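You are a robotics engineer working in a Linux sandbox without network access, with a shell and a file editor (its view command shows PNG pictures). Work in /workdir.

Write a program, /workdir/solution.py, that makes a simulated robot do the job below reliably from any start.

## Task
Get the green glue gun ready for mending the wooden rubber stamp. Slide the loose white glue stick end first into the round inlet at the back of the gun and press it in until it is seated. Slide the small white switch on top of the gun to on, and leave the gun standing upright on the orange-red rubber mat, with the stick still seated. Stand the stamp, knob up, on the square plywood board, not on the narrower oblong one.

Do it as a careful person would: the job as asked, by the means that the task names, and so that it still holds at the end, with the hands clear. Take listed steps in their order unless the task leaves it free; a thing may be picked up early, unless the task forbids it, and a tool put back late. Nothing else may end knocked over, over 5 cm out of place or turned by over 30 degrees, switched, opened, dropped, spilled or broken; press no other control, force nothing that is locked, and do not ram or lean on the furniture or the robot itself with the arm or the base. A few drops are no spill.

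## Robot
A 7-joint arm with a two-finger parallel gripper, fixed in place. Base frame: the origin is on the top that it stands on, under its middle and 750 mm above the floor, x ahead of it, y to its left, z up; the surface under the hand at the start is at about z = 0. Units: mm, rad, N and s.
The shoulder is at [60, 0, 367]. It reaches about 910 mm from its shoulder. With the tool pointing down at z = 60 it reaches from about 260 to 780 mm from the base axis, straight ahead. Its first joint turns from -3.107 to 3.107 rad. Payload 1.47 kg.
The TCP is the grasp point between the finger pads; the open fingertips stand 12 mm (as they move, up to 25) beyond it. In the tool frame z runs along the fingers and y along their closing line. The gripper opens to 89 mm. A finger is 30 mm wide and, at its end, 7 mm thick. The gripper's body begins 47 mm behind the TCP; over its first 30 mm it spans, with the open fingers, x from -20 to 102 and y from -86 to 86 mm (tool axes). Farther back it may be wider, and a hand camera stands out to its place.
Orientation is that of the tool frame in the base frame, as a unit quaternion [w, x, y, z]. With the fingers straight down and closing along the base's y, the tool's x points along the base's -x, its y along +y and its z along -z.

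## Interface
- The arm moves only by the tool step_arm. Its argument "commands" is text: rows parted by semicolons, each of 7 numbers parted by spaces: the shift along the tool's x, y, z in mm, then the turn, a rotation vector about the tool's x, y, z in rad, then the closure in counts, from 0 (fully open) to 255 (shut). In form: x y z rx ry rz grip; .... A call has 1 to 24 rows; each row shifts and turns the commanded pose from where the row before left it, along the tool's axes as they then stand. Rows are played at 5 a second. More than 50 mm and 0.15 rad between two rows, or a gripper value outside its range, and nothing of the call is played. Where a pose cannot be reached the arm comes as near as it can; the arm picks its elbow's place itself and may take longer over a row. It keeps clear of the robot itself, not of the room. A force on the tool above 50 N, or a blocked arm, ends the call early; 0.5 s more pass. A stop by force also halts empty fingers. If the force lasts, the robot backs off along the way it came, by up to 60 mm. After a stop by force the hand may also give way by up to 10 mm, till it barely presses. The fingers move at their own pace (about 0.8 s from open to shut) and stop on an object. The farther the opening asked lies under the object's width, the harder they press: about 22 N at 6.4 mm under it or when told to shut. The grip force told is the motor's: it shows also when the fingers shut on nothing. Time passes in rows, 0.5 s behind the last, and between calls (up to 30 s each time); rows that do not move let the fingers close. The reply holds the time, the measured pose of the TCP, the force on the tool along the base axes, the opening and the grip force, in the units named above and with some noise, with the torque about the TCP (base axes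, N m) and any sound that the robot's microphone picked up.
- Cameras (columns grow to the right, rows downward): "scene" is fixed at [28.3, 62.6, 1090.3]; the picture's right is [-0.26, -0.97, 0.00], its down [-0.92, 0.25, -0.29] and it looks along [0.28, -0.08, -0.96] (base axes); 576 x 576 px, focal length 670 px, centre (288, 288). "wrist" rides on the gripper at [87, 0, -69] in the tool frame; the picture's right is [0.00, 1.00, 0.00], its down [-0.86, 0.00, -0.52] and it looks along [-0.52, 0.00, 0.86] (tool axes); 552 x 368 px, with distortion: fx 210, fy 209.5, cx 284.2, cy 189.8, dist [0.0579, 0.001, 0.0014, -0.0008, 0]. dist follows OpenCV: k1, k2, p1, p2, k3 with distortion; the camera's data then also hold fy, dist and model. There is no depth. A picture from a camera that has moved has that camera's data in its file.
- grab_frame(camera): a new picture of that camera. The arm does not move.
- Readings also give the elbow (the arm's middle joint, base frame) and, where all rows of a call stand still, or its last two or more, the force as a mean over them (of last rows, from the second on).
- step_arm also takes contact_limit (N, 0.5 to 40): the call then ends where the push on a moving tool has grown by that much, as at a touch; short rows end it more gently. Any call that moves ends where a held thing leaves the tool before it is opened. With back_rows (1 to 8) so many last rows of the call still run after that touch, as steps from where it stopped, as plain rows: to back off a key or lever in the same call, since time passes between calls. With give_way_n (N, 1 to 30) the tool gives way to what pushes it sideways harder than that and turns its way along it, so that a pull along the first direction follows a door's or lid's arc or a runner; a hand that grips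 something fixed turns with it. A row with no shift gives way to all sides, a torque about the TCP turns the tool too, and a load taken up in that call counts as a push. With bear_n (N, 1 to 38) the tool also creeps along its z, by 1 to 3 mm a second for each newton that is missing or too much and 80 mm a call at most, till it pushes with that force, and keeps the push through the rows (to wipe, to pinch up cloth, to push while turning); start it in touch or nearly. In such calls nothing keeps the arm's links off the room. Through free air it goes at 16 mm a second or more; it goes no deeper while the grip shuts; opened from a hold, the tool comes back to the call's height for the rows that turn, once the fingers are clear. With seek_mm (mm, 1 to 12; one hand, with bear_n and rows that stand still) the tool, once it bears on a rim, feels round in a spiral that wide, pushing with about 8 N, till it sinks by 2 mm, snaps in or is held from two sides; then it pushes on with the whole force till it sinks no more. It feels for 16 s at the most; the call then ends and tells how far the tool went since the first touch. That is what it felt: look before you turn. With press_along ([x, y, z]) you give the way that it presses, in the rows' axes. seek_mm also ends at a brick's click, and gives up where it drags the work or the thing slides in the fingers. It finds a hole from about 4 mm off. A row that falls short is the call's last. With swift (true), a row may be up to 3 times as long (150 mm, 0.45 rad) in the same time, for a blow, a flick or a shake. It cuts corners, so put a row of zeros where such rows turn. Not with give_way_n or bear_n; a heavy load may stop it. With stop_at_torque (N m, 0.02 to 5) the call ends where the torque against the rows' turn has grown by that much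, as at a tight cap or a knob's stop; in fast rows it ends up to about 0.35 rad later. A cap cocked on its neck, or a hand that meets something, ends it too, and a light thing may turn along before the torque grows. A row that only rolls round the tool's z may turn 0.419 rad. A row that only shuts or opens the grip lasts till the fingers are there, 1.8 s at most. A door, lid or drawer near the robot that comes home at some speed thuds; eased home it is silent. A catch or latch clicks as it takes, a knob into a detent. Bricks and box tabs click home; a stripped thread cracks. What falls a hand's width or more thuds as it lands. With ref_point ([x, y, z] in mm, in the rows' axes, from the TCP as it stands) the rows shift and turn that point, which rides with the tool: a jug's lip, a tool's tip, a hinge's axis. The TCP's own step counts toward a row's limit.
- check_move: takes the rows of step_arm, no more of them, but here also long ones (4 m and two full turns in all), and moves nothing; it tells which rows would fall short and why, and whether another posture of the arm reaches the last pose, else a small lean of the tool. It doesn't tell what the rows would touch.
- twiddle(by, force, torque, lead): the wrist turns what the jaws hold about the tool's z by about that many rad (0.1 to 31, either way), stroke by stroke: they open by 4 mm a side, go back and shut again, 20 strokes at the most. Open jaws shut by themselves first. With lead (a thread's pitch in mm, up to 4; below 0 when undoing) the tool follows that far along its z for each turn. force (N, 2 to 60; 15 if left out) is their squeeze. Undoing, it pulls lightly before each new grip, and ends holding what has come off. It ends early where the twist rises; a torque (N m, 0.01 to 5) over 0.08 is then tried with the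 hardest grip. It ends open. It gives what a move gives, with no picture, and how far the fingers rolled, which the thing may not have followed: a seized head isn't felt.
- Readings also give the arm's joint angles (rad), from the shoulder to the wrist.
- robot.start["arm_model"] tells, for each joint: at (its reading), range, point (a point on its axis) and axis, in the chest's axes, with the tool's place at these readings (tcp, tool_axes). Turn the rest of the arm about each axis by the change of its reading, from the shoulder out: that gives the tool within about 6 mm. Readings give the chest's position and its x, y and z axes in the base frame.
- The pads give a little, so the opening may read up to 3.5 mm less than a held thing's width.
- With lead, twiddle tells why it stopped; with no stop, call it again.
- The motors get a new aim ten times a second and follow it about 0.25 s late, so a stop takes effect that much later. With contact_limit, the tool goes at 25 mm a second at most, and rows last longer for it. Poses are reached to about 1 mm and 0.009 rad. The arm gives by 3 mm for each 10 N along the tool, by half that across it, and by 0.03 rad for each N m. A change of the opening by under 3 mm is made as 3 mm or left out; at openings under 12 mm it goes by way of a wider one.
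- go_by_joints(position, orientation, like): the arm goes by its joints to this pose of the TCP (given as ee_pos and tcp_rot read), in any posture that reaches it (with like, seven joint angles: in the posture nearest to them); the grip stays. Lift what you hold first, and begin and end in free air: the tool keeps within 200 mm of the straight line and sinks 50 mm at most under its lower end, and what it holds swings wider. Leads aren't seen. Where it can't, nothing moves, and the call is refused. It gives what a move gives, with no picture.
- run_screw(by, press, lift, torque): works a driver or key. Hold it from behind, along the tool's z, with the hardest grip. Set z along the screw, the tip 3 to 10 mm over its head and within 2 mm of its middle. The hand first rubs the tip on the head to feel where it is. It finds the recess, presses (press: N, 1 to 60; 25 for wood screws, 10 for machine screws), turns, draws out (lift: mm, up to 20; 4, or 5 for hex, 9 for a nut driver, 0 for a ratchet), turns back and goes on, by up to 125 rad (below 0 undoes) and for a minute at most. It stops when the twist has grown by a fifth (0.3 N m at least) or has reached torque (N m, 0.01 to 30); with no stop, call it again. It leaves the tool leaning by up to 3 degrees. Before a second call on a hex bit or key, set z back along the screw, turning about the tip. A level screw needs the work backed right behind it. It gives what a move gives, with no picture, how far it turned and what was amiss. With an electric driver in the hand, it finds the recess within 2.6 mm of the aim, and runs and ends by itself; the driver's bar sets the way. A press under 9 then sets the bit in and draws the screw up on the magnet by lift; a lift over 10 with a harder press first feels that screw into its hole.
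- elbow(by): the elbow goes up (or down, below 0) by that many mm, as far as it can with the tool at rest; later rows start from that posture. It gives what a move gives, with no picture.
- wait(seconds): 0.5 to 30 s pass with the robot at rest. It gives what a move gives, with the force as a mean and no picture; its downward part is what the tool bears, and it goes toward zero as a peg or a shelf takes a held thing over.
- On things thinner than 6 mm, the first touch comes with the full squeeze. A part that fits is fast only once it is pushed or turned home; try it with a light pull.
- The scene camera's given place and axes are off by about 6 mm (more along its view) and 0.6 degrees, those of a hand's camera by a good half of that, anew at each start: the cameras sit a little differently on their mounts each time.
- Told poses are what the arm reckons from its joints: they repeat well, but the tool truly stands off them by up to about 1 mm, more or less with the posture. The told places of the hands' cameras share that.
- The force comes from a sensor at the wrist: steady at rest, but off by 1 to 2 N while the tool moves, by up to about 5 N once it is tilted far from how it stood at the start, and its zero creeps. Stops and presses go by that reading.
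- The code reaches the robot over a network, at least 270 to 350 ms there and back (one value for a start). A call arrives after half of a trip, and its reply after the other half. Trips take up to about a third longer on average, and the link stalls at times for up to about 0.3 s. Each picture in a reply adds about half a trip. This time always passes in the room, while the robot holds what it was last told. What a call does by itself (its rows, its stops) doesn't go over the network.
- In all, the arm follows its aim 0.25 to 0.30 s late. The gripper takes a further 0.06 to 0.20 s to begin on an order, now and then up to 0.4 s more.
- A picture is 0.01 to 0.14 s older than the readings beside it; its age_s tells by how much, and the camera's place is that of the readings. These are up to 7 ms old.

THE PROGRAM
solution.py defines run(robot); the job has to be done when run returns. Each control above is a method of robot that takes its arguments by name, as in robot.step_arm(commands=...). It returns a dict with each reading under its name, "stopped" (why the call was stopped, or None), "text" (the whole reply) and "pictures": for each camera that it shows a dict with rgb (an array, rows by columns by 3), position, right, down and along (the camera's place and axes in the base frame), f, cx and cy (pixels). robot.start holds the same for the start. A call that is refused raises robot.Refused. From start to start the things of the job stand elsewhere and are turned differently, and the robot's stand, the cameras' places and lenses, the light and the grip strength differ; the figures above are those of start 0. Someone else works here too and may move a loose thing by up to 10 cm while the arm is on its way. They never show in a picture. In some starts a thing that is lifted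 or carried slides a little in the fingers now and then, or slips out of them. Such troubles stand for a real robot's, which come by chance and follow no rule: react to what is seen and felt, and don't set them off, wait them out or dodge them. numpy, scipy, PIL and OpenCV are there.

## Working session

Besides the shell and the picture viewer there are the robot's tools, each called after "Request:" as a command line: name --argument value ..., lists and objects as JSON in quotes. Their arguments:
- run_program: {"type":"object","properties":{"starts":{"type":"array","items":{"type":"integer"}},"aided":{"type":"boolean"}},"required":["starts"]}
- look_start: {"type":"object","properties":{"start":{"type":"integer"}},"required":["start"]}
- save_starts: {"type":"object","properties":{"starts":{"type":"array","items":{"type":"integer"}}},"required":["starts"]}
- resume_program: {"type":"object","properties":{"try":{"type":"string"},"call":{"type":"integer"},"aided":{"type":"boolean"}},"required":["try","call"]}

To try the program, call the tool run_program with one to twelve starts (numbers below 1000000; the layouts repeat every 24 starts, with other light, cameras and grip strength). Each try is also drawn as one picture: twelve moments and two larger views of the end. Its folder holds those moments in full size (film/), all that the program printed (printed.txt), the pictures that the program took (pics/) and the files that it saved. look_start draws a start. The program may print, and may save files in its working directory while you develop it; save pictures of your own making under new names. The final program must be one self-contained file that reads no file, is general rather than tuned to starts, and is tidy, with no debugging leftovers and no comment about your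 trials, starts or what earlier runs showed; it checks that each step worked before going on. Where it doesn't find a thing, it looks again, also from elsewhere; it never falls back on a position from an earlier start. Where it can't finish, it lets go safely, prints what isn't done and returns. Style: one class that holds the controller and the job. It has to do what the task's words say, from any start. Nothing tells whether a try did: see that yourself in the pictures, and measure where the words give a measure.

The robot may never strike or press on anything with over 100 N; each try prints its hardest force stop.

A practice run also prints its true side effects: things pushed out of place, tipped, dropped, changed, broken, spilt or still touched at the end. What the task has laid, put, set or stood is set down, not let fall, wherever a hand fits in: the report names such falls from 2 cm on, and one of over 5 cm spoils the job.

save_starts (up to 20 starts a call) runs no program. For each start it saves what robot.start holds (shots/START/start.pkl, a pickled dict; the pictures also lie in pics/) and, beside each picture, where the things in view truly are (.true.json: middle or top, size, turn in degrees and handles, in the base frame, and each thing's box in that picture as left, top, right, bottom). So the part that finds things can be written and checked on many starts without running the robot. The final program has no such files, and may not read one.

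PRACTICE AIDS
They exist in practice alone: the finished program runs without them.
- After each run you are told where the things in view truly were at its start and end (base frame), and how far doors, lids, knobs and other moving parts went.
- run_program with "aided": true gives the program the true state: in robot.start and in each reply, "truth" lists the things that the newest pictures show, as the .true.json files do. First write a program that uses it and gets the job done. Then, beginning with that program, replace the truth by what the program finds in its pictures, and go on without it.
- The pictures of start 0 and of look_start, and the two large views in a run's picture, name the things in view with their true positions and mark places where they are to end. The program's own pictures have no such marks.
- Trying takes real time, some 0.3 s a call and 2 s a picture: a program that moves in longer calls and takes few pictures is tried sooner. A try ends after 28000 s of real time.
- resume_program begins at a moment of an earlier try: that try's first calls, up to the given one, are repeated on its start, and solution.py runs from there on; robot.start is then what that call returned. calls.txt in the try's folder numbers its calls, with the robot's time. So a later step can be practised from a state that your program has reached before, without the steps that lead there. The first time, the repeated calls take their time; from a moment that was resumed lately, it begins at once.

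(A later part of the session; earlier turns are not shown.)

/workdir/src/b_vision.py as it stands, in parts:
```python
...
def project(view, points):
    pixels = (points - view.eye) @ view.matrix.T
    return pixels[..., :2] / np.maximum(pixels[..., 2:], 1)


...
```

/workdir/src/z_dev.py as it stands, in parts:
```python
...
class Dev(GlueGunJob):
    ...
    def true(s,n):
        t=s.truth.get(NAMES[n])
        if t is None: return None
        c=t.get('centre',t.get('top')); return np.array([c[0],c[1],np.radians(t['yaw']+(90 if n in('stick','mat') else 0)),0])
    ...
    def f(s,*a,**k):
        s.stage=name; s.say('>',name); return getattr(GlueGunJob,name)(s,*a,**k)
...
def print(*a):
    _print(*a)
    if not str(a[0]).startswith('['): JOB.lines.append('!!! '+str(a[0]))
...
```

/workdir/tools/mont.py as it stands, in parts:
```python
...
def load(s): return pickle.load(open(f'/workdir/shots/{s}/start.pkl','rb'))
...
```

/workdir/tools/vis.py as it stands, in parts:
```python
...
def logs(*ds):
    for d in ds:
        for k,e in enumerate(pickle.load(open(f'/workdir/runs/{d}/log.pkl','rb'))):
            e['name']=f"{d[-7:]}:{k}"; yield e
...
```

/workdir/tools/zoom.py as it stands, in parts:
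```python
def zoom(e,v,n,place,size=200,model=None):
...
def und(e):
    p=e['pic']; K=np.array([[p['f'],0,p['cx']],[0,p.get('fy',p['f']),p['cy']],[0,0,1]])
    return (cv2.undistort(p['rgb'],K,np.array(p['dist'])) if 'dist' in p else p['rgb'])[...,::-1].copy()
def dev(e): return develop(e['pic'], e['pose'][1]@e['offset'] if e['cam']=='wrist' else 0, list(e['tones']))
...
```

```bash
cd /workdir && cat src/c_plan.py; cat src/z_dev.py; cut -c1-200 runs/028_start36/dev.txt | head -110 | tail -75
```

```text
# What takes up room: the robot's own stand and column, and the things as bodies.
STAND = [box((-138, 138), (-132, 215), (0, 102)), lathe([(0, 70), (450, 70)], upright=True) + ARM_AXIS]
BODIES = {
    'stick': SHAPES['stick'],
    'gun': [box((-80, 62), (-18, 18), (0, 121)), box((62, 89), (-7, 7), (0, 103)), box((30, 42), (-33, 33), (0, 50))],
    'stamp': [box((-32, 32), (-15, 15), (0, 20)), lathe([(0, 14), (76, 14)], upright=True)],
}
FEET = {
    'gun': np.vstack([box((-88, -60, -30), (-22, 0, 22), [0]), box([40], (-33, 33), [0])]),
    'stamp': box((-32, -11, 11, 32), (-15, 15), [0]),
}
UNDERSIDES = {
    'gun': np.vstack([FEET['gun'], box((-10, 10), [0], [30]), box((25, 45, 62), (-15, 15), [78]),
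                      box((75, 89, -100, -120), [0], [88])]),
    'stamp': FEET['stamp'],
}
CELL, CORNER, CELLS = 6., np.array([-330., -720.]), (190, 240)


def hand_points(opening):
    """The lowest points of the hand, in the tool's frame."""
    half = opening / 2
    return np.vstack([box((-15, 15), (-half - 8, half + 8), [25]), box((-15, 15), (-half - 22, half + 22), [-12]),
                      box((-18, 18), (-half - 41, half + 41), [-30]), box((-35, 0, 35), (-45, 0, 45), [-55]),
                      box((60, 82, 104), (-22, 0, 22), [-48]), lathe([(-130, 62)], upright=True)[::3]])


def outline(view, parts, grow):
    mask = np.zeros(view.inside.shape, np.uint8)
    for part in parts:
        cv2.fillConvexPoly(mask, cv2.convexHull(np.int32(np.clip(project(view, part), -1e4, 1e4))), 1)
    return cv2.dilate(mask, np.ones((2 * grow + 1,) * 2)) > 0


def clutter_heights(views, places):
    """Heights of whatever else stands on the table: the room that no view shows to be empty."""
    levels = np.arange(18, 200, 20.)
    xs, ys = (CORNER[axis] + CELL * np.arange(CELLS[axis]) for axis in (0, 1))
    cells = np.stack(np.meshgrid(xs, ys, levels, indexing='ij'), axis=-1)
    empty, hits = np.zeros(cells.shape[:3], bool), np.zeros(cells.shape[:3], int)
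    for view in views:
        flat, tall = ([part for name in names if name in places for part in model_of(name)(places[name])]
                      for names in (('mat', 'board', 'stick'), ('gun', 'stamp')))
        solid = np.max([view.colour[name] for name in ('pale', 'bright', 'green', 'red')], axis=0) > .6
        solid &= ~outline(view, flat, 3)
        busy = cv2.dilate(np.uint8(solid | (view.colour['dark'] > .4)), np.ones((5, 5)))
        solid &= (view.colour['dark'] < .4) & ~outline(view, tall + STAND, 10)
        state = sample(view, busy + cv2.dilate(np.uint8(solid), np.ones((3, 3))), cells)
        empty |= state == 0
        hits += state == 2
    heights, footing = np.zeros(CELLS, np.float32), np.ones(CELLS, np.uint8)
    for index, level in enumerate(levels):
        layer = (hits[..., index] >= 2) & ~empty[..., index] & (footing > 0)
        heights[layer] = level + 10
        footing = cv2.dilate(np.uint8(layer), np.ones((5, 5)))
    return heights


def footprint(part):
    mask = np.zeros(CELLS, np.uint8)
    corners = np.int32(np.rint((part[:, :2] - CORNER) / CELL))
    return cv2.fillConvexPoly(mask, cv2.convexHull(corners[:, ::-1].copy()), 1) > 0


def height_map(clutter, places, without):
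    """The heights to keep clear of, as they are and with growing margins round them."""
    heights = clutter.copy()
    for name in {'mat', 'board'} & set(places):
        heights[footprint(at(places[name], 1.2 * SHAPES[name][0]))] = 0
    bodies = [at(places[name], part) for name in set(BODIES) & set(places) - {without} for part in BODIES[name]]
    for part in bodies + STAND:
        heights = np.maximum(heights, footprint(part) * np.float32(part[:, 2].max()))
    return [cv2.dilate(heights, cv2.getStructuringElement(cv2.MORPH_ELLIPSE, (size, size))) for size in (1, 3, 5, 9)]


def intrusion(heights, points):
    """A measure of how deep in and how near to obstacles a set of points comes, for each set."""
    cells = np.clip(np.rint((points[..., :2] - CORNER) / CELL).astype(int), 0, np.subtract(CELLS, 1))
    index = cells[..., 0], cells[..., 1]
    return sum(weight * np.clip((layer[index] + 6 - points[..., 2]) * (layer[index] > 0), 0, 25).max(axis=-1)
               for layer, weight in zip(heights, (4, 2, 1, .25)))


def cramp(pose):
    """How far the wrist comes into the room round the robot's column, where the arm is short of reach."""
    return max(0, 225 - apart(pose[0] - 220 * pose[1][:, 2], ARM_AXIS))


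def to_polar(pose, roll_near=0.):
    """A pose as azimuth, radius, height, the camera's roll away from outwards, and two angles of lean."""
    point, axes = pose
    azimuth = azimuth_of(point)
    axes = turn(-azimuth * UP) @ axes
    lean = np.cross(-UP, axes[:, 2])
    lean *= np.arccos(np.clip(-axes[2, 2], -1, 1)) / max(np.linalg.norm(lean), 1e-9)
    roll = roll_near + wrap(bearing(turn(-lean) @ axes[:, 0]) - roll_near)
    return np.array([azimuth, apart(point, ARM_AXIS), point[2], roll, *lean[:2]])


def from_polar(values):
    azimuth, radius, height, roll = values[:4]
    return ARM_AXIS + radius * heading(azimuth) + height * UP, turn(azimuth * UP) @ downward(roll, [*values[4:], 0])


def tool_at(place, grasp):
    """The tool's pose for a grasp, which is a pose in the thing's own frame."""
    return at(place, grasp[0]), turn(place[2] * UP) @ grasp[1]


def route(start, goal, lift, bulge):
    """Places along a way round the robot from start to goal, lifted and bowed sideways."""
    share = np.linspace(0, 1, 21)[:, None]
    ends = np.array([[azimuth_of(place), apart(place, ARM_AXIS), place[2]] for place in (start, goal)])
    azimuth, radius, angle = (ends[0] + share * (ends[1] - ends[0])).T
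    points = ARM_AXIS[:2] + radius[:, None] * np.column_stack([np.cos(azimuth), np.sin(azimuth)])
    points += bulge * np.sin(np.pi * share) * heading(bearing(goal[:2] - start[:2]) + np.pi / 2)[:2]
    return np.column_stack([points, angle, np.full(len(share), max(start[3], goal[3]) + lift)])


def in_steps(way):
    """Places along a way, from its first to its last, about 26 mm or 0.22 rad apart."""
    covered = np.cumsum([0, *np.linalg.norm(np.diff(way[:, :3], axis=0) / (26, 26, .22), axis=1)])
    marks = np.linspace(0, covered[-1], int(covered[-1]) + 2)
    return np.column_stack([np.interp(marks, covered, column) for column in way.T])


def margin_on(support, points):
    """How far inside the edges of a support some points lie, given in its own frame."""
    return (SHAPES[support][0][:, :2].max(axis=0) - abs(points[:, :2])).min()


def spots_on_mat(gun, mat, anchor, winding, heights):
    """Where the gun may stand on the mat, as (cost, place in the mat's frame), sparing its cord and what is near."""
    away = gun[2] + winding
    away += wrap(bearing(at(mat, [0, 0, 0]) - anchor) - away)
    spots = []
    for turns, skew, along, across in product(range(-2, 3), (0, -.25, .25), range(-20, 51, 10), (0, -16, 16)):
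        angle = gun[2] + wrap(mat[2] - gun[2], np.pi) + turns * np.pi + skew - mat[2]
        spot = np.array([along * np.cos(angle), across, angle, top_of('mat')])
        goal, margin = compose(mat, spot), margin_on('mat', at(spot, FEET['gun']))
        twist = abs(goal[2] - away)
        if margin > 12:
            cord = apart(at(goal, [-90, 0, 0]), anchor) - apart(mat, anchor)
            cost = cord / 6 + 100 * max(0, twist - 1.4) + 3 * abs(goal[2] - gun[2]) - margin + abs(along) / 4 + 60
            spots.append((cost + 2 * intrusion(heights, at(goal, UNDERSIDES['gun'])), spot))
    return sorted(spots, key=lambda entry: entry[0])[:4]


import pickle, time
NAMES={'stick':'hot melt stick','gun':'glue gun','stamp':'rubber stamp','board':'plywood coaster blank','mat':'iron rest'}
class Dev(GlueGunJob):
    def __init__(s, robot):
        s.truth={}; s.log=[]; s.stage='start'; s.lines=[]; s.t0=time.time(); s.checks=0; s.path=[]
        super().__init__(robot)
    def say(s,*a,loud=False):
        line=f"[{s.reply['time']:.0f}] "+' '.join(str(np.round(x,1)) if isinstance(x,(np.ndarray,float)) else str(x) for x in a)
        s.lines.append(line)
        if loud: print(line[:200])
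    def take(s,rep):
        for t in rep.get('truth') or []: s.truth[t['name']]=t
    def note(s,rep):
        s.take(rep); r=super().note(rep); s.path.append((s.stage,rep['time'],s.pose,rep['ft_force'],rep['ft_torque'],rep['opening'],[*rep['joint angles'],*rep['elbow']],getattr(getattr(s,'held',None),'name',None)))
        extra=[l for l in rep['text'].split('\n') if l.split(':')[0] not in ('time','ee_pos','tcp_rot','ft_force','ft_torque','opening','finger_force','joint angles','elbow','chest position','chest axes','mean force','stopped') and not l.startswith(('joints allow','stopped'))]
        if rep['stopped'] or (extra and rep['time']>0): s.say('   reply',s.pose[0],'F',rep['ft_force'],'op',rep['opening'],str(rep['stopped'])[:70],[e[:150] for e in extra])
        return r
    def true(s,n):
        t=s.truth.get(NAMES[n])
        if t is None: return None
        c=t.get('centre',t.get('top')); return np.array([c[0],c[1],np.radians(t['yaw']+(90 if n in('stick','mat') else 0)),0])
    def err(s,n):
        t=s.true(n)
        if t is None or n not in s.places: return ''
        p=s.places[n]; return np.array([*within(t,at(p,[0,0,0]))[:2],np.degrees(wrap(p[2]-t[2],SYMMETRY[n]))])
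    def look(s,camera='wrist'):
        rep=s.robot.grab_frame(camera=camera); s.take(rep); picture=rep['pictures'][camera]
        s.log.append(dict(name=s.stage,cam=camera,pic=picture,pose=s.pose,truth=dict(s.truth),opening=s.reply['opening'],offset=s.offset.copy(),places={k:v.copy() for k,v in s.places.items()},tones=list(s.tones[camera]),held=s.held and s.held.name))
        if s.held and NAMES[s.held.name] in s.truth:
            t=s.truth[NAMES[s.held.name]]; s.say(f'  inhand #{len(s.log)-1}',s.held.name,(np.array(t['centre'])-s.pose[0])@s.pose[1],'tilt',t.get('tilt'),'op',s.reply['opening'])
        return develop(picture, s.pose[1] @ s.offset if camera == 'wrist' else 0, s.tones[camera])
    def see(s,n,view,*a,**k):
        before=s.places[n].copy(); ok=super().see(n,view,*a,**k); q=refine(view,n,s.places[n])[0]
        if n=='stamp' and s.places[n][3]: q=stamp_on_board(view,s.places['board'])[0]
        s.say(f'  see #{len(s.log)-1}',n,ok,f'q={q:.2f}','shift',float(apart(before,s.places[n])),'err',s.err(n),loud=not ok or apart(before,s.places[n])>15); return ok
    def survey(s):
        s.stage='survey'; r=super().survey(); s.say('survey offset',s.offset,*[x for n in LEAST_QUALITY for x in (n,s.err(n) if n in s.places else 'MISSING')]); return r
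    def line_up(s,hold,st):
        super().line_up(hold,st); s.say(f'  line_up #{len(s.log)-1}','hold',hold,'err',s.err('gun'))
    def sight_gun(s,v):
        d=super().sight_gun(v); s.say('    gun went',float(d)); return d
    def enter(s,hold,rise):
        ok=super().enter(hold,rise); s.say('  enter',rise,ok,'F',s.reply['ft_force'],loud=not ok); return ok
    def first_in_reach(s,options,what):
        s.checks=0; c=super().first_in_reach(options,what); s.say('  plan',what,'checks',s.checks,'cost',float(sorted(o[0] for o in options)[s.checks-1]),*(('lift',float(c[0][3]),'turn',float(np.degrees(c[-1][2]-c[0][2])),'from',c[0][:2],'mid',c[10][:2],'to',c[-1][:2]) if isinstance(c,np.ndarray) else ())); return c
    def reachable(s,path):
        s.checks+=1; return super().reachable(path)
    def pick(s,n,g,w):
        super().pick(n,g,w); s.say('  picked',n,s.reply['opening'],s.pose[0],'polar',to_polar(s.pose)[3:],'j',np.array(s.reply['joint angles']))
    def has_slid(s,outline):
        n=len(s.log); r=super().has_slid(outline)
        if len(s.log)>n:
            e=s.log[-1]; s.lines[-1]+=f" F {s.reply['ft_force']} keep {develop(e['pic'],0,list(e['tones'])).colour['green'][outline].mean():.2f}"
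        if r: s.say('  slid',s.reply['opening'],s.pose[0])
        return r
    def inspect_gun(s):
        s.stage='inspect'; length,travel=super().inspect_gun(); T=s.truth; tl=None
        if NAMES['stick'] in T and NAMES['gun'] in T: tl=float(INLET_X+50-within(s.true('gun'),np.array(T[NAMES['stick']]['centre']))[0])
        s.say('state length',length,'true',tl,'switch',travel,'true',T.get('glue gun switch',{}).get('now'),'tilt',T.get(NAMES['gun'],{}).get('tilt')); return length,travel
def _stage(name):
    def f(s,*a,**k):
        s.stage=name; s.say('>',name); return getattr(GlueGunJob,name)(s,*a,**k)
    setattr(Dev,name,f)
for _n in ('insert_stick','press_stick','wipe_switch','push_switch','move_gun','stand_stamp','recover'): _stage(_n)
def _unw(s,g): s.say('  unwind',np.array(s.reply['joint angles'])); GlueGunJob.unwind(s,g)
Dev.unwind=_unw
_trace=trace_cord
def trace_cord(views,gun):
    a,w=_trace(views,gun); JOB.say('  cord anchor',a,'winding',float(np.degrees(w))); return a,w
_sih=stick_in_hand
def stick_in_hand(*a):
    r=_sih(*a); JOB.say(f'    hold q={r[0]:.2f}',r[1]); return r
_print=print
def print(*a):
    _print(*a)
    if not str(a[0]).startswith('['): JOB.lines.append('!!! '+str(a[0]))
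def run(robot):
    global JOB
    job=JOB=Dev(robot)
    try: job.run()
    finally:
        job.say('real',time.time()-job.t0)
        open('dev.txt','w').write('\n'.join(job.lines)+'\n'); pickle.dump(job.log,open('log.pkl','wb')); pickle.dump((job.clutter,job.path),open('clutter.pkl','wb'))
[130]   see #19 gun True q=0.84 shift 0.3 err [ 1.4 -0.7 -0.5]
[130] state length 41.8 true 44.3 switch 9.3 true 9.0 tilt 0
[130] > move_gun
[138]   cord anchor [ 830.7 -228.7    0. ] winding -52.5
[141]   see #22 mat True q=0.98 shift 0.8 err [ 0.2 -1.8 -0.4]
[141]   plan the way to the mat checks 1 cost 24.3
[147]   see #23 gun True q=0.95 shift 0.5 err [ 0.9 -0.8 -0.3]
[158]   picked gun 29.6 [ 449.5 -167.8   87.3] polar [-2.  0. -0.] j [-0.2  0.4 -0.2  2.4  0.2  0.4  1.9]
[158]   inhand #24 gun [41.5 -0.9 31.3] tilt 0 op 29.6
[158]   plan the way to the mat checks 1 cost 24.3 lift 19.0 turn -51.1 from [ 417.8 -196. ] mid [ 414.6 -285.8] to [ 389.9 -379.8]
[160]   inhand #25 gun [41.6 -0.4 31.5] tilt 0 op 29.6 F [-0.3, -0.3, -3.1] keep 1.00
[162]   inhand #26 gun [41.4 -0.3 31.1] tilt 0 op 29.6 F [-0.3, -0.2, -3.1] keep 1.00
[164]   inhand #27 gun [41.7 -0.9 31.3] tilt 0 op 29.6 F [0.0, 0.3, -2.5] keep 1.00
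[166]   inhand #28 gun [42.1 -0.3 30.3] tilt 0 op 29.6 F [-0.5, 0.3, -2.7] keep 1.00
[168]   inhand #29 gun [41.6 -0.5 31. ] tilt 0 op 29.6 F [0.2, 0.5, -2.4] keep 0.99
[170]   inhand #30 gun [41.3 -1.  31.2] tilt 0 op 29.6 F [-0.1, 0.3, -2.9] keep 0.99
[172]   inhand #31 gun [42.3 -1.2 31.3] tilt 0 op 29.6 F [0.1, 0.0, -2.4] keep 1.00
[174]   inhand #32 gun [41.7 -0.6 31.2] tilt 0 op 29.6 F [0.1, 0.2, -2.9] keep 1.00
[176]   inhand #33 gun [41.5  0.3 31.6] tilt 0 op 29.6 F [0.1, 0.2, -2.3] keep 1.00
[178]   inhand #34 gun [41.6 -0.5 30.6] tilt 0 op 29.6 F [-0.4, 0.1, -2.8] keep 1.00
[178]   inhand #35 gun [41.6 -0.5 30.6] tilt 0 op 29.6
[178]   see #35 mat True q=0.28 shift 2.6 err [-0.8  0.6 -0.7]
[183]    reply [ 432.2 -386.1   93.5] F [0.2, 0.0, -2.2] op 29.6 stopped in row 6: the force on the tool changed by as much as was aske []
[190]   see #36 gun True q=0.89 shift 1.6 err [ 1.1 -1.7 -0.2]
[190] state length 41.1 true 44.7 switch 9.7 true 9.0 tilt 0
[190] > stand_stamp
[199]   see #37 board True q=1.00 shift 0.6 err [ 2.7 -0.7 -0. ]
[206]   see #38 stamp True q=0.88 shift 0.7 err [2.1 2.  0.3]
[206]   plan the stamp checks 1 cost 1.8
[211]   see #39 stamp True q=0.93 shift 1.9 err [2.6 0.2 0.2]
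[220]   picked stamp 27.7 [ 156.3 -226.8   79.2] polar [-0.6  0.   0. ] j [-0.7  0.  -0.4  3.   0.1  0.1  0.5]
[220]   plan the way to the board checks 1 cost 54.8 lift 95.0 turn 139.2 from [ 156.4 -226.1] mid [447.   13.2] to [164.9 332.8]
[232]    reply [ 296.8 -180.8  174.4] F [-0.2, -0.3, 0.2] op 0.0 stopped in row 3: the held thing left the tool; the commanded pose is  []
!!! Setback: the stamp has slipped out of the fingers.
[232] > recover
[232]   unwind [-0.4 -0.3 -0.3  2.8 -0.2  0.6  0.8]
[236] > stand_stamp
[240]   see #40 board True q=1.00 shift 0.2 err [ 2.7 -0.9  0.1]
[246]   see #41 stamp False q=0.00 shift 0.0 err [86.9 -2.3 -8.3]
[249]   see #42 stamp False q=0.00 shift 0.0 err [86.9 -2.3 -8.3]
[254]   see #43 stamp False q=0.00 shift 0.0 err [86.9 -2.3 -8.3]
[257]   unwind [-0.9 -0.4  0.1  2.6  0.   1.   0.9]
[275] survey offset [-1.  -0.4  4.4] gun [ 1.1 -1.7 -0.2] mat [-0.8  0.6 -0.7] board [ 2.7 -0.9  0.1] stick [75.3  4.6 -1.4] stamp [572.9 219.4 -65.1]
[281]   see #52 stamp False q=0.05 shift 0.0 err [572.9 219.4 -65.1]
[285]   see #53 stamp False q=0.13 shift 0.0 err [572.9 219.4 -65.1]
[290]   see #54 stamp True q=0.46 shift 23.9 err [588.2 237.9 -60.3]
[290]   plan the stamp checks 1 cost 7.2
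[297]   see #55 stamp False q=-0.00 shift 0.0 err [588.2 237.9 -60.3]
!!! Setback: the stamp is no longer where it was.
[297] > recover
[297]   unwind [ 0.4 -0.   0.8  2.6  0.   0.6  2.4]
[303] > stand_stamp
[304]   see #56 board True q=1.00 shift 0.7 err [ 3.2 -0.4 -0.1]
[306]   see #57 stamp False q=0.24 shift 0.0 err [588.2 237.9 -60.3]
[310]   see #58 stamp False q=0.21 shift 0.0 err [588.2 237.9 -60.3]
[315]   see #59 stamp True q=0.48 shift 2.4 err [590.2 239.2 -61.1]
[315]   plan the stamp checks 1 cost 7.2
[321]   see #60 stamp False q=-0.01 shift 0.0 err [590.2 239.2 -61.1]
!!! Setback: the stamp is no longer where it was.
[321] > recover
[321]   unwind [ 0.9  0.   0.3  2.6 -0.   0.6  2.4]
[328] > stand_stamp
[329]   see #61 board True q=1.00 shift 0.2 err [ 3.3 -0.6 -0.2]
[331]   see #62 stamp False q=0.24 shift 0.0 err [590.2 239.2 -61.1]
[335]   see #63 stamp False q=0.25 shift 0.0 err [590.2 239.2 -61.1]
[340]   see #64 stamp True q=0.49 shift 2.0 err [589.5 241.1 -62.2]
[340]   plan the stamp checks 1 cost 7.2
[346]   see #65 stamp False q=0.02 shift 0.0 err [589.5 241.1 -62.2]
!!! Setback: the stamp is no longer where it was.
[346] > recover
[346]   unwind [1.  0.  0.3 2.6 0.  0.6 2.4]
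[352] > stand_stamp
[354]   see #66 board True q=1.00 shift 0.3 err [ 2.9 -0.4 -0.1]
[356]   see #67 stamp False q=0.24 shift 0.0 err [589.5 241.1 -62.2]
[360]   see #68 stamp False q=0.27 shift 0.0 err [589.5 241.1 -62.2]
```

```bash
cd /workdir && ls runs/028_start36 runs/028_start36/film | head -40; cat tools/t_map.py; cat tools/vis.py; grep -h "plan the way to the board" runs/02[5-8]*/dev.txt | cut -c1-140 | head -0; for d in runs/02[5-8]_*; do echo -n "$d "; grep "plan the way to the board" $d/dev.txt | head -1 | cut -d' ' -f9-13; done
```

```text
runs/028_start36:
calls.txt
clutter.pkl
dev.txt
film
film.png
log.pkl
pics
printed.txt
solution.py

runs/028_start36/film:
00_0s.png
01_30s.png
02_69s.png
03_104s.png
04_152s.png
05_211s.png
06_307s.png
07_427s.png
08_529s.png
09_553s.png
10_606s.png
11_662s.png
exec(open('/workdir/tools/vis.py').read())
ims=[]
for d in sys.argv[1:]:
    c,P=pickle.load(open(f'runs/{d}/clutter.pkl','rb')); L=list(logs(d)); e=L[8]
    S=[x for x in L[:8] if x['cam']=='wrist']
    vs=[develop(x['pic'],x['pose'][1]@e['offset'],list(e['tones'])) for x in S]
    c=clutter_heights(vs,e['places'])
    h=height_map(c,e['places'],None)[0]
    im=cv2.applyColorMap(np.uint8(np.clip(h*1.3,0,255)),cv2.COLORMAP_JET); im[h==0]=40
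    im=cv2.resize(im,None,fx=2.5,fy=2.5,interpolation=cv2.INTER_NEAREST)
    px=lambda p:tuple(int(v) for v in ((np.array(p[:2])-CORNER)/CELL*2.5+1.25)[::-1])
    for n in ('mat','board'): cv2.polylines(im,[cv2.convexHull(np.int32([px(q) for q in at(e['places'][n],SHAPES[n][0])]))],True,(255,255,255),1)
    for a,b in zip(P,P[1:]):
        if a[-1] and b[-1]: cv2.line(im,px(a[2][0]),px(b[2][0]),(255,0,255),1)
    im=im[::-1,::-1].copy()
    for n,t in L[-1]['truth'].items():
        p=t.get('centre',t.get('top')); x,y=px(p)
        if not any(k in n for k in ('gun','switch','stick','rest','stamp','coaster')): cv2.putText(im,n.split()[-1],(im.shape[1]-x,im.shape[0]-y),0,.35,(255,255,255),1)
    cv2.putText(im,d,(3,14),0,.5,(0,255,255),1); ims.append(im)
while len(ims)%3: ims.append(ims[0]*0)
cv2.imwrite('tmp/f.png',np.vstack([np.hstack(ims[i:i+3]) for i in range(0,len(ims),3)]))
import sys,pickle,json,glob,numpy as np,cv2
for f in sorted(glob.glob('/workdir/src/[abc]_*.py')): exec(open(f).read())
NAMES={'stick':'hot melt stick','gun':'glue gun','stamp':'rubber stamp','board':'plywood coaster blank','mat':'iron rest'}
def true_place(T,n):
    t=T.get(NAMES[n])
    if t is None: return None
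    c=t.get('centre',t.get('top')); return np.array([c[0],c[1],np.radians(t['yaw']+(90 if n in('stick','mat') else 0)),0])
def shots(ids=range(40)):
    for i in ids:
        s=pickle.load(open(f'/workdir/shots/{i}/start.pkl','rb')); T={}
        for j in (i%24,i%24+24):
          for g in glob.glob(f'/workdir/shots/{j}/pics/*.true.json'):
            for t in json.load(open(g))['things']: T.setdefault(t['name'],t)
        for cam in ('scene','wrist'):
            w,x,y,z=s['tcp_rot']
            yield dict(name=f'{i}{cam[0]}',cam=cam,pic=s['pictures'][cam],truth=T,pose=(np.array(s['ee_pos']),Rotation.from_quat([x,y,z,w]).as_matrix()))
def logs(*ds):
    for d in ds:
        for k,e in enumerate(pickle.load(open(f'/workdir/runs/{d}/log.pkl','rb'))):
            e['name']=f"{d[-7:]}:{k}"; yield e
def paint(v):
    c=v.colour; out=np.zeros(v.inside.shape+(3,),np.float32)
    for n,col in dict(white=(255,255,255),green=(0,255,0),wood=(0,200,255),red=(0,0,255),dark=(160,60,0)).items(): out+=c[n][...,None]*np.float32(col)
    return np.clip(out*v.inside[...,None],0,255).astype(np.uint8)
runs/025_start14 runs/026_start10 board checks 1 cost 11.5
runs/026_start12 board checks 1 cost 56.6
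runs/026_start14 board checks 1 cost 9.5
runs/026_start16 board checks 1 cost 9.5
runs/026_start17 board checks 1 cost 9.5
runs/026_start19 board checks 1 cost 9.5
runs/027_start24 board checks 1 cost 13.5
runs/027_start25 board checks 1 cost 136.7
runs/027_start26 board checks 1 cost 9.5
runs/027_start27 board checks 1 cost 13.7
runs/027_start38 board checks 1 cost 9.5
runs/027_start43 board checks 1 cost 9.5
runs/027_start44 board checks 1 cost 12.8
runs/027_start45 board checks 1 cost 39.2
runs/027_start46 board checks 1 cost 13.4
runs/027_start47 board checks 1 cost 9.5
runs/028_start28 board checks 1 cost 13.4
runs/028_start29 board checks 1 cost 9.5
runs/028_start30 board checks 1 cost 63.5
runs/028_start31 board checks 1 cost 9.5
runs/028_start32 board checks 1 cost 9.7
runs/028_start33 board checks 1 cost 9.5
runs/028_start34 board checks 1 cost 11.5
runs/028_start35 board checks 1 cost 9.5
runs/028_start36 board checks 1 cost 54.8
runs/028_start37 board checks 1 cost 58.8
runs/028_start39 board checks 1 cost 15.7
runs/028_start47 board checks 1 cost 9.5grep: runs/025_start14/dev.txt: No such file or directory
```

```bash
cd /workdir && for d in runs/02[6-8]_*; do echo -n "$d "; grep "plan the way to the board" $d/dev.txt | head -1 | cut -d' ' -f11-18; done; python3 tools/t_map.py 028_start36 027_start25 027_start45 028_start30 028_start37 026_start12
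```

```text
runs/026_start10 1 cost 11.5 lift 24.0 turn -54.0 from
runs/026_start12 1 cost 56.6 lift 95.0 turn 138.3 from
runs/026_start14 1 cost 9.5 lift 24.0 turn 5.8 from
runs/026_start16 1 cost 9.5 lift 24.0 turn -33.4 from
runs/026_start17 1 cost 9.5 lift 24.0 turn 67.7 from
runs/026_start19 1 cost 9.5 lift 24.0 turn -6.0 from
runs/027_start24 1 cost 13.5 lift 24.0 turn -48.2 from
runs/027_start25 1 cost 136.7 lift 24.0 turn -24.5 from
runs/027_start26 1 cost 9.5 lift 24.0 turn -34.5 from
runs/027_start27 1 cost 13.7 lift 24.0 turn -17.3 from
runs/027_start38 1 cost 9.5 lift 24.0 turn 6.7 from
runs/027_start43 1 cost 9.5 lift 24.0 turn -6.0 from
runs/027_start44 1 cost 12.8 lift 24.0 turn 78.0 from
runs/027_start45 1 cost 39.2 lift 47.0 turn 112.4 from
runs/027_start46 1 cost 13.4 lift 24.0 turn 18.1 from
runs/027_start47 1 cost 9.5 lift 24.0 turn 9.6 from
runs/028_start28 1 cost 13.4 lift 24.0 turn 20.0 from
runs/028_start29 1 cost 9.5 lift 24.0 turn -27.9 from
runs/028_start30 1 cost 63.5 lift 24.0 turn -19.7 from
runs/028_start31 1 cost 9.5 lift 24.0 turn 7.0 from
runs/028_start32 1 cost 9.7 lift 24.0 turn 38.9 from
runs/028_start33 1 cost 9.5 lift 24.0 turn 86.2 from
runs/028_start34 1 cost 11.5 lift 24.0 turn -53.7 from
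runs/028_start35 1 cost 9.5 lift 24.0 turn 22.0 from
runs/028_start36 1 cost 54.8 lift 95.0 turn 139.2 from
runs/028_start37 1 cost 58.8 lift 24.0 turn -26.8 from
runs/028_start39 1 cost 15.7 lift 24.0 turn 106.6 from
runs/028_start47 1 cost 9.5 lift 24.0 turn 10.3 from
```

View /workdir/tmp/f.png

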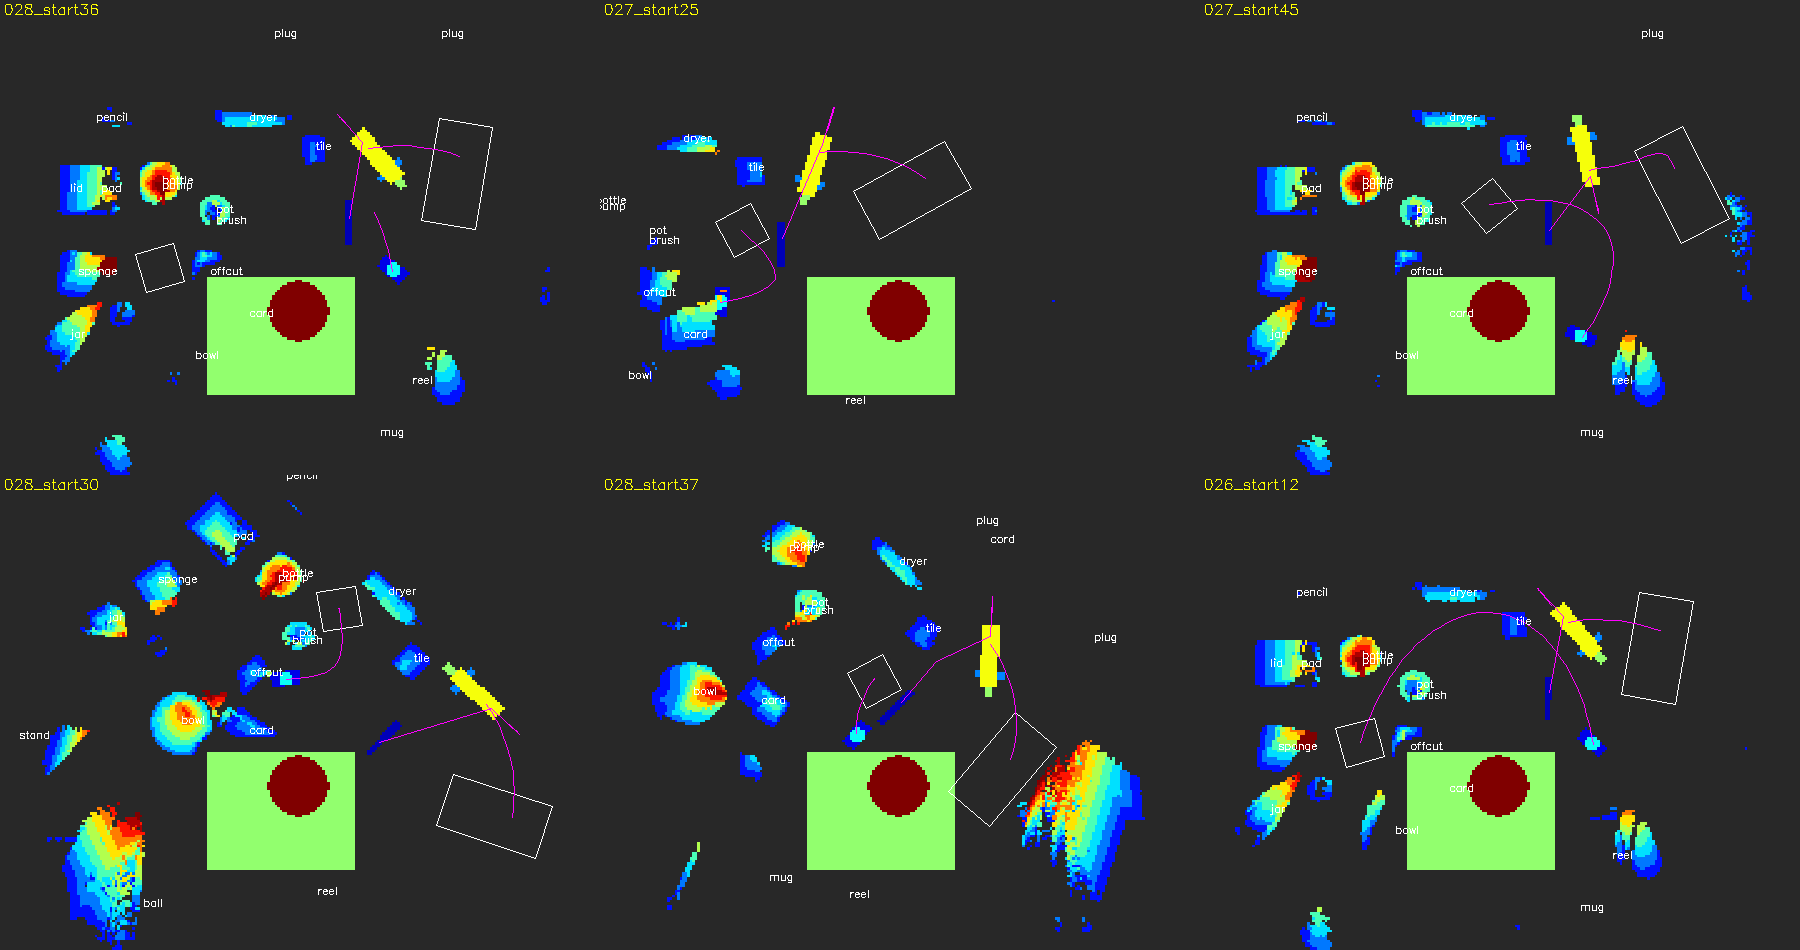

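View /workdir/runs/028_start36/film.png

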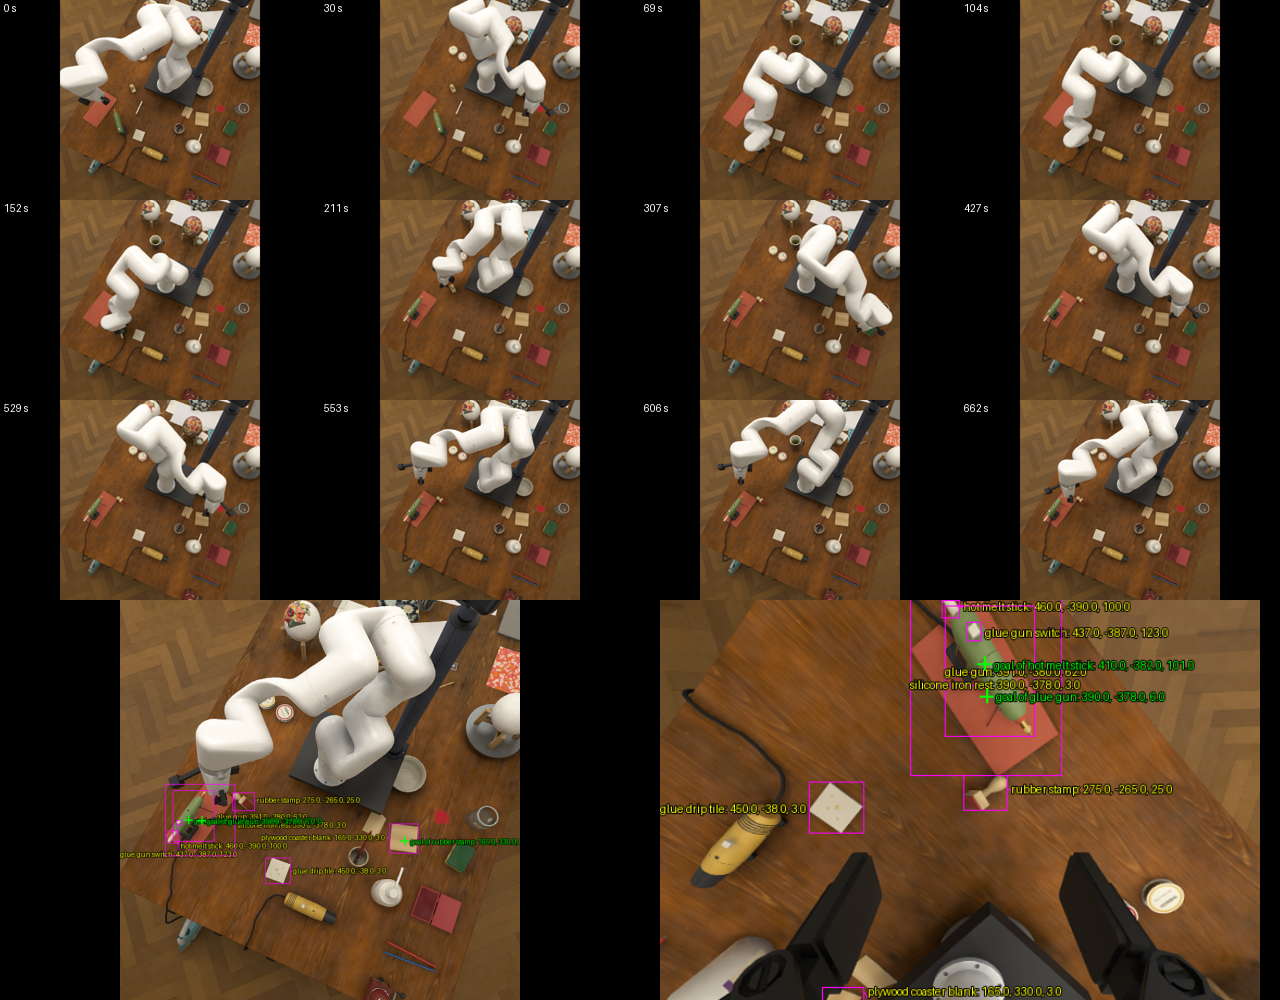

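```bash
cd /workdir && grep -l "stamp has sli" runs/0[12]*/dev.txt | while read f; do echo "$f: $(grep -c 'stamp has sli' $f) $(tail -2 $f | head -1 | cut -c1-60)"; done; echo; grep -h "Setback" runs/02[6-8]*/dev.txt | sort | uniq -c | sort -rn; cat runs/028_start36/printed.txt | tail -5 | cut -c1-300; python3 - <<'E'
import json,glob
for g in glob.glob('/workdir/shots/12/pics/*scene*.true.json'):
    for t in json.load(open(g))['things']: print(t['name'],t.get('size'),t.get('centre',t.get('top')))
E
```

```text
runs/021_start0/dev.txt: 1 !!! Not done: stand the stamp on the board.
runs/028_start36/dev.txt: 1 !!! Not done: stand the stamp on the board.

     17 !!! Setback: the way to the mat is out of reach.
     16 !!! Setback: the gun cannot be made out.
      6 !!! Setback: the stamp is no longer where it was.
      5 !!! Setback: the fingers have missed the stick.
      3 !!! Setback: the stamp is not to be found.
      2 !!! Setback: the gun has slid in the fingers.
      1 !!! Setback: the stamp has slipped out of the fingers.
      1 !!! Setback: the arm stopped short: out of reach.
[614]   see #136 stamp False q=0.15 shift 0.0 err [569.9 218.4 -58.4]
[618]   see #137 stamp False q=0.21 shift 0.0 err [569.9 218.4 -58.4]
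[623]   see #138 stamp False q=0.44 shift 0.0 err [569.9 218.4 -58.4]
Setback: the stamp is not to be found.
Not done: stand the stamp on the board.
hot melt stick [11.0, 11.0, 100.0] [270.0, -120.0, 5.0]
glue gun inlet [13.0, 13.0] [436.0, -181.0, 95.0]
glue gun switch None [463.0, -156.0, 117.0]
rubber stamp [64.0, 30.0, 76.0] [158.0, -224.0, 38.0]
plywood coaster blank [95.0, 95.0, 5.0] [165.0, 330.0, 3.0]
glue gun [178.0, 66.0, 114.0] [422.0, -194.0, 56.0]
iron rest [120.0, 240.0] [390.0, -378.0, 6.0]
```

```bash
cd /workdir && ls runs | tr '\n' ' '; echo; grep -n -B6 -A12 "stamp has sli" runs/021_start0/dev.txt | cut -c1-200; grep -c Setback runs/*/printed.txt | grep -v ':0' | tr '\n' ' '
```

```text
003_start10 004_start10 005_start10 006_start10 007_start10 008_start22 009_start22 010_start22 011_start22 012_start22 013_start10 014_start0 014_start23 014_start5 015_start0 016_start20 016_start23 016_start5 016_start7 017_start22 018_start0 018_start13 019_start0 019_start13 020_start10 021_start0 021_start1 021_start2 021_start3 022_start0 022_start3 022_start4 022_start5 022_start6 022_start7 023_start3 024_start11 024_start12 024_start13 024_start14 024_start15 024_start18 024_start8 024_start9 025_start14 026_start10 026_start12 026_start14 026_start16 026_start17 026_start19 027_start24 027_start25 027_start26 027_start27 027_start38 027_start43 027_start44 027_start45 027_start46 027_start47 028_start28 028_start29 028_start30 028_start31 028_start32 028_start33 028_start34 028_start35 028_start36 028_start37 028_start39 028_start47 
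96-[438]   see #52 stamp True q=0.95 shift 1.8 err [ 1.1 -0.1  0.4]
97-[438]   plan the stamp checks 1 cost 12.4
98-[442]   see #53 stamp True q=0.94 shift 0.4 err [ 1.4 -0.4  0.4]
99-[450]   picked stamp 27.5 [155.4 328.3  72. ] polar [ 0. -0.  0.] j [ 0.6  0.3  0.6  2.7 -0.7  0.3  0.5]
100-[450]   plan the way to the board checks 1 cost 30.7 lift 23.0 turn 32.2 from [155.1 327.9] mid [277.5 196.7] to [479.8 203.5]
101-[460]    reply [480.2 203.9  94.1] F [-0.4, -0.7, 0.4] op 0.0 stopped in row 3: the held thing left the tool; the commanded pose is  []
102:!!! Setback: the stamp has slipped out of the fingers.
103-[460] > recover
104-[464] > stand_stamp
105-[466]   see #54 board True q=0.84 shift 14.9 err [ 0.  -0.4  0.2]
106-[468]   see #55 stamp False q=-0.46 shift 0.0 err [  0.8 -22.7 -10.6]
107-[472]   see #56 stamp True q=0.85 shift 22.1 err [ 21.1 -13.9   9.5]
108-[472]   plan the stamp checks 1 cost 116.7
109-[482]   see #57 stamp False q=0.44 shift 0.0 err [ 21.1 -13.9   9.5]
110-!!! Setback: the stamp is no longer where it was.
111-[482] > recover
112-[489] > stand_stamp
113-[490]   see #58 board True q=0.77 shift 0.6 err [-0.2 -1.   0.3]
114-[492]   see #59 stamp True q=0.58 shift 2.1 err [ 22.6 -15.4  -2.9]
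runs/021_start0/printed.txt:8 runs/021_start2/printed.txt:1 runs/021_start3/printed.txt:8 runs/022_start0/printed.txt:1 runs/022_start6/printed.txt:1 runs/022_start7/printed.txt:1 runs/024_start12/printed.txt:10 runs/024_start13/printed.txt:1 runs/024_start14/printed.txt:2 runs/026_start10/printed.txt:2 runs/026_start19/printed.txt:16 runs/027_start26/printed.txt:1 runs/027_start44/printed.txt:1 runs/027_start47/printed.txt:17 runs/028_start28/printed.txt:1 runs/028_start29/printed.txt:1 runs/028_start30/printed.txt:1 runs/028_start34/printed.txt:1 runs/028_start36/printed.txt:10 
```

```bash
cd /workdir && cat tools/zoom.py; cat > tmp/a.py <<'E'
exec(open('/workdir/tools/zoom.py').read())
L=list(logs('028_start36'))
print(L[43]['truth']['rubber stamp'])
print(L[39]['truth']['rubber stamp'])
ims=[]
for k in (41,42,43,44,45,46,47,48):
    e=L[k]; v=dev(e); p=project(v,np.array([275,-265,20.])); print(k,e['cam'],p)
    if not (0<p[0]<552 and 0<p[1]<368): continue
    u=und(e); x,y=p.astype(int); 
    def c(im):
        im=cv2.copyMakeBorder(im,60,60,60,60,0); return cv2.resize(im[y+15:y+105,x+15:x+105],None,fx=3.3,fy=3.3,interpolation=cv2.INTER_CUBIC)
    ims.append(np.vstack([c(u),c(cv2.cvtColor(np.uint8(v.colour['pale']*255),cv2.COLOR_GRAY2BGR))]))
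cv2.imwrite('tmp/f.png',np.hstack(ims))
E
python3 tmp/a.py; grep -n "" runs/028_start36/calls.txt | awk '$0 ~ /23[0-9]\.[0-9]/' | cut -c1-120 | head
```

```text
def zoom(e,v,n,place,size=200,model=None):
    p=e['pic']; K=np.array([[p['f'],0,p['cx']],[0,p.get('fy',p['f']),p['cy']],[0,0,1]])
    im=cv2.undistort(p['rgb'],K,np.array(p['dist'])) if 'dist' in p else p['rgb']
    parts=(model or model_of)(n)(place); px=project(v,np.vstack(parts)); c=(px.min(0)+px.max(0))/2; r=np.ptp(px,axis=0).max()*.75+4; z=size/2/r
    M=np.array([[z,0,-(c[0]-r)*z],[0,z,-(c[1]-r)*z]])
    a=cv2.warpAffine(im[...,::-1].copy(),M,(size,size),flags=cv2.INTER_CUBIC); b=cv2.warpAffine(paint(v),M,(size,size)); a2=a.copy()
    m=np.zeros((size,size),np.uint8)
    for part in parts: cv2.fillConvexPoly(m,cv2.convexHull(np.int32((project(v,part)-c+r)*z*16)),1,8,4)
    cs=cv2.findContours(m,cv2.RETR_LIST,cv2.CHAIN_APPROX_NONE)[0]
    cv2.drawContours(b,cs,-1,(255,0,255),1); cv2.drawContours(a2,cs,-1,(255,0,255),1)
    cv2.putText(a,e['name'][-10:],(2,12),0,.4,(0,255,255),1)
    return np.vstack([a,a2,b])
def save(ims,cols=8):
    while len(ims)%cols: ims.append(ims[0]*0)
    cv2.imwrite('/workdir/tmp/f.png',np.vstack([np.hstack(ims[i:i+cols]) for i in range(0,len(ims),cols)]))
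def und(e):
    p=e['pic']; K=np.array([[p['f'],0,p['cx']],[0,p.get('fy',p['f']),p['cy']],[0,0,1]])
    return (cv2.undistort(p['rgb'],K,np.array(p['dist'])) if 'dist' in p else p['rgb'])[...,::-1].copy()
def dev(e): return develop(e['pic'], e['pose'][1]@e['offset'] if e['cam']=='wrist' else 0, list(e['tones']))
def crop(e,v,groups,x0,y0,x1,y1,z=3):
    a=cv2.resize(und(e)[y0:y1,x0:x1],None,fx=z,fy=z,interpolation=cv2.INTER_CUBIC)
    for parts,col in zip(groups,[(255,0,255),(255,255,0),(0,0,255),(0,255,255)]):
        m=np.zeros(a.shape[:2],np.uint8)
        for part in parts: cv2.fillConvexPoly(m,cv2.convexHull(np.int32(np.clip((project(v,part)+.5-(x0,y0))*z-.5,-3e4,3e4)*16)),1,8,4)
        cv2.drawContours(a,cv2.findContours(m,cv2.RETR_LIST,cv2.CHAIN_APPROX_NONE)[0],-1,col,1)
    cv2.putText(a,e['name'][-10:],(2,12),0,.4,(0,255,255),1)
    return a
167:167 230.6 s step_arm
168:168 232.0 s step_arm
169:169 233.6 s step_arm
170:170 235.6 s go_by_joints
171:171 235.8 s check_moveTraceback (most recent call last):
  File "/workdir/tmp/a.py", line 2, in <module>
    L=list(logs('028_start36'))
           ^^^^
NameError: name 'logs' is not defined
```

View /workdir/tmp/f.png

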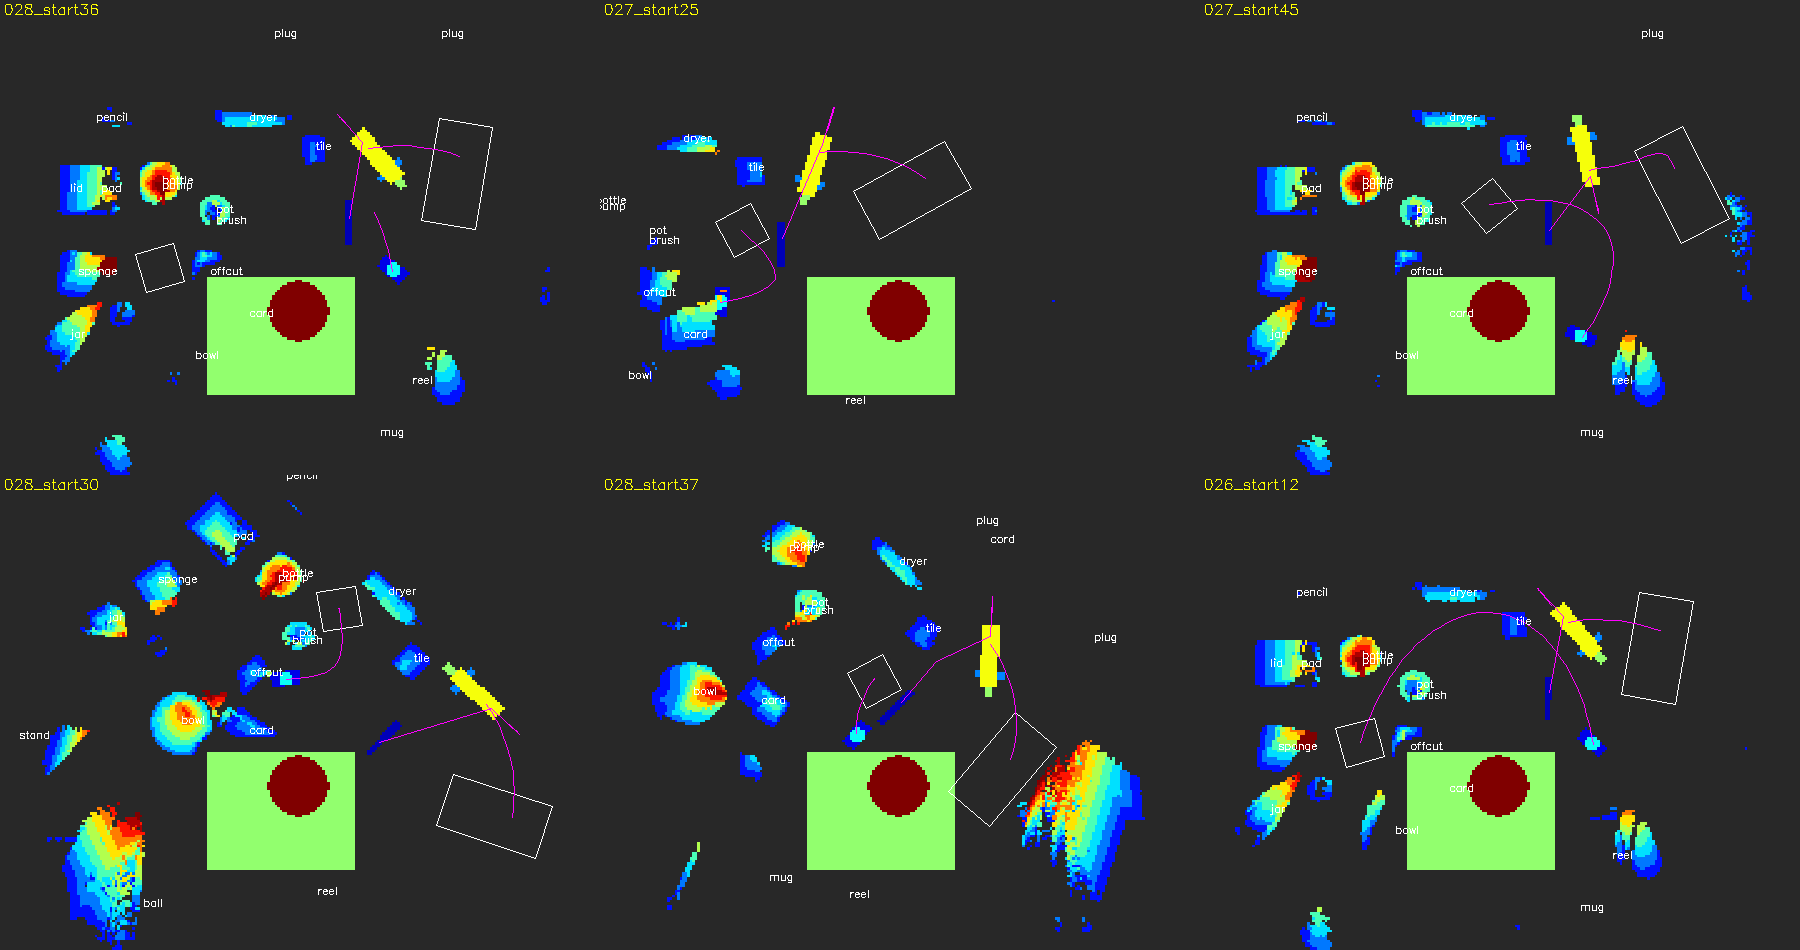

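```bash
cd /workdir && sed -i '1i exec(open("/workdir/tools/vis.py").read())' tmp/a.py && cat >> tmp/a.py <<'E'
L2=list(logs('021_start0')); print(L2[56]['truth']['rubber stamp'])
E
python3 tmp/a.py
```

```text
{'name': 'rubber stamp', 'centre': [275.0, -265.0, 25.0], 'size': [64.0, 30.0, 76.0], 'yaw': 77.0, 'tilt': 108, 'foot_top_z': [-18.0, 67.0]}
{'name': 'rubber stamp', 'centre': [158.0, -224.0, 38.0], 'size': [64.0, 30.0, 76.0], 'yaw': -131.0, 'tilt': 0, 'foot_top_z': [0.0, 76.0]}
41 wrist [342.62476295 144.26554659]
42 wrist [321.04399856 178.71168654]
43 wrist [296.48120195  97.80129758]
44 wrist [248.92564387 188.68319876]
45 scene [176.30449416 293.40036808]
46 wrist [342.60318548 158.24441771]
47 wrist [396.2233351  256.39674802]
48 wrist [433.12925275 245.06954001]
{'name': 'rubber stamp', 'centre': [459.0, 212.0, 17.0], 'size': [64.0, 30.0, 76.0], 'yaw': 67.0, 'tilt': 86, 'foot_top_z': [0.0, 35.0]}
```

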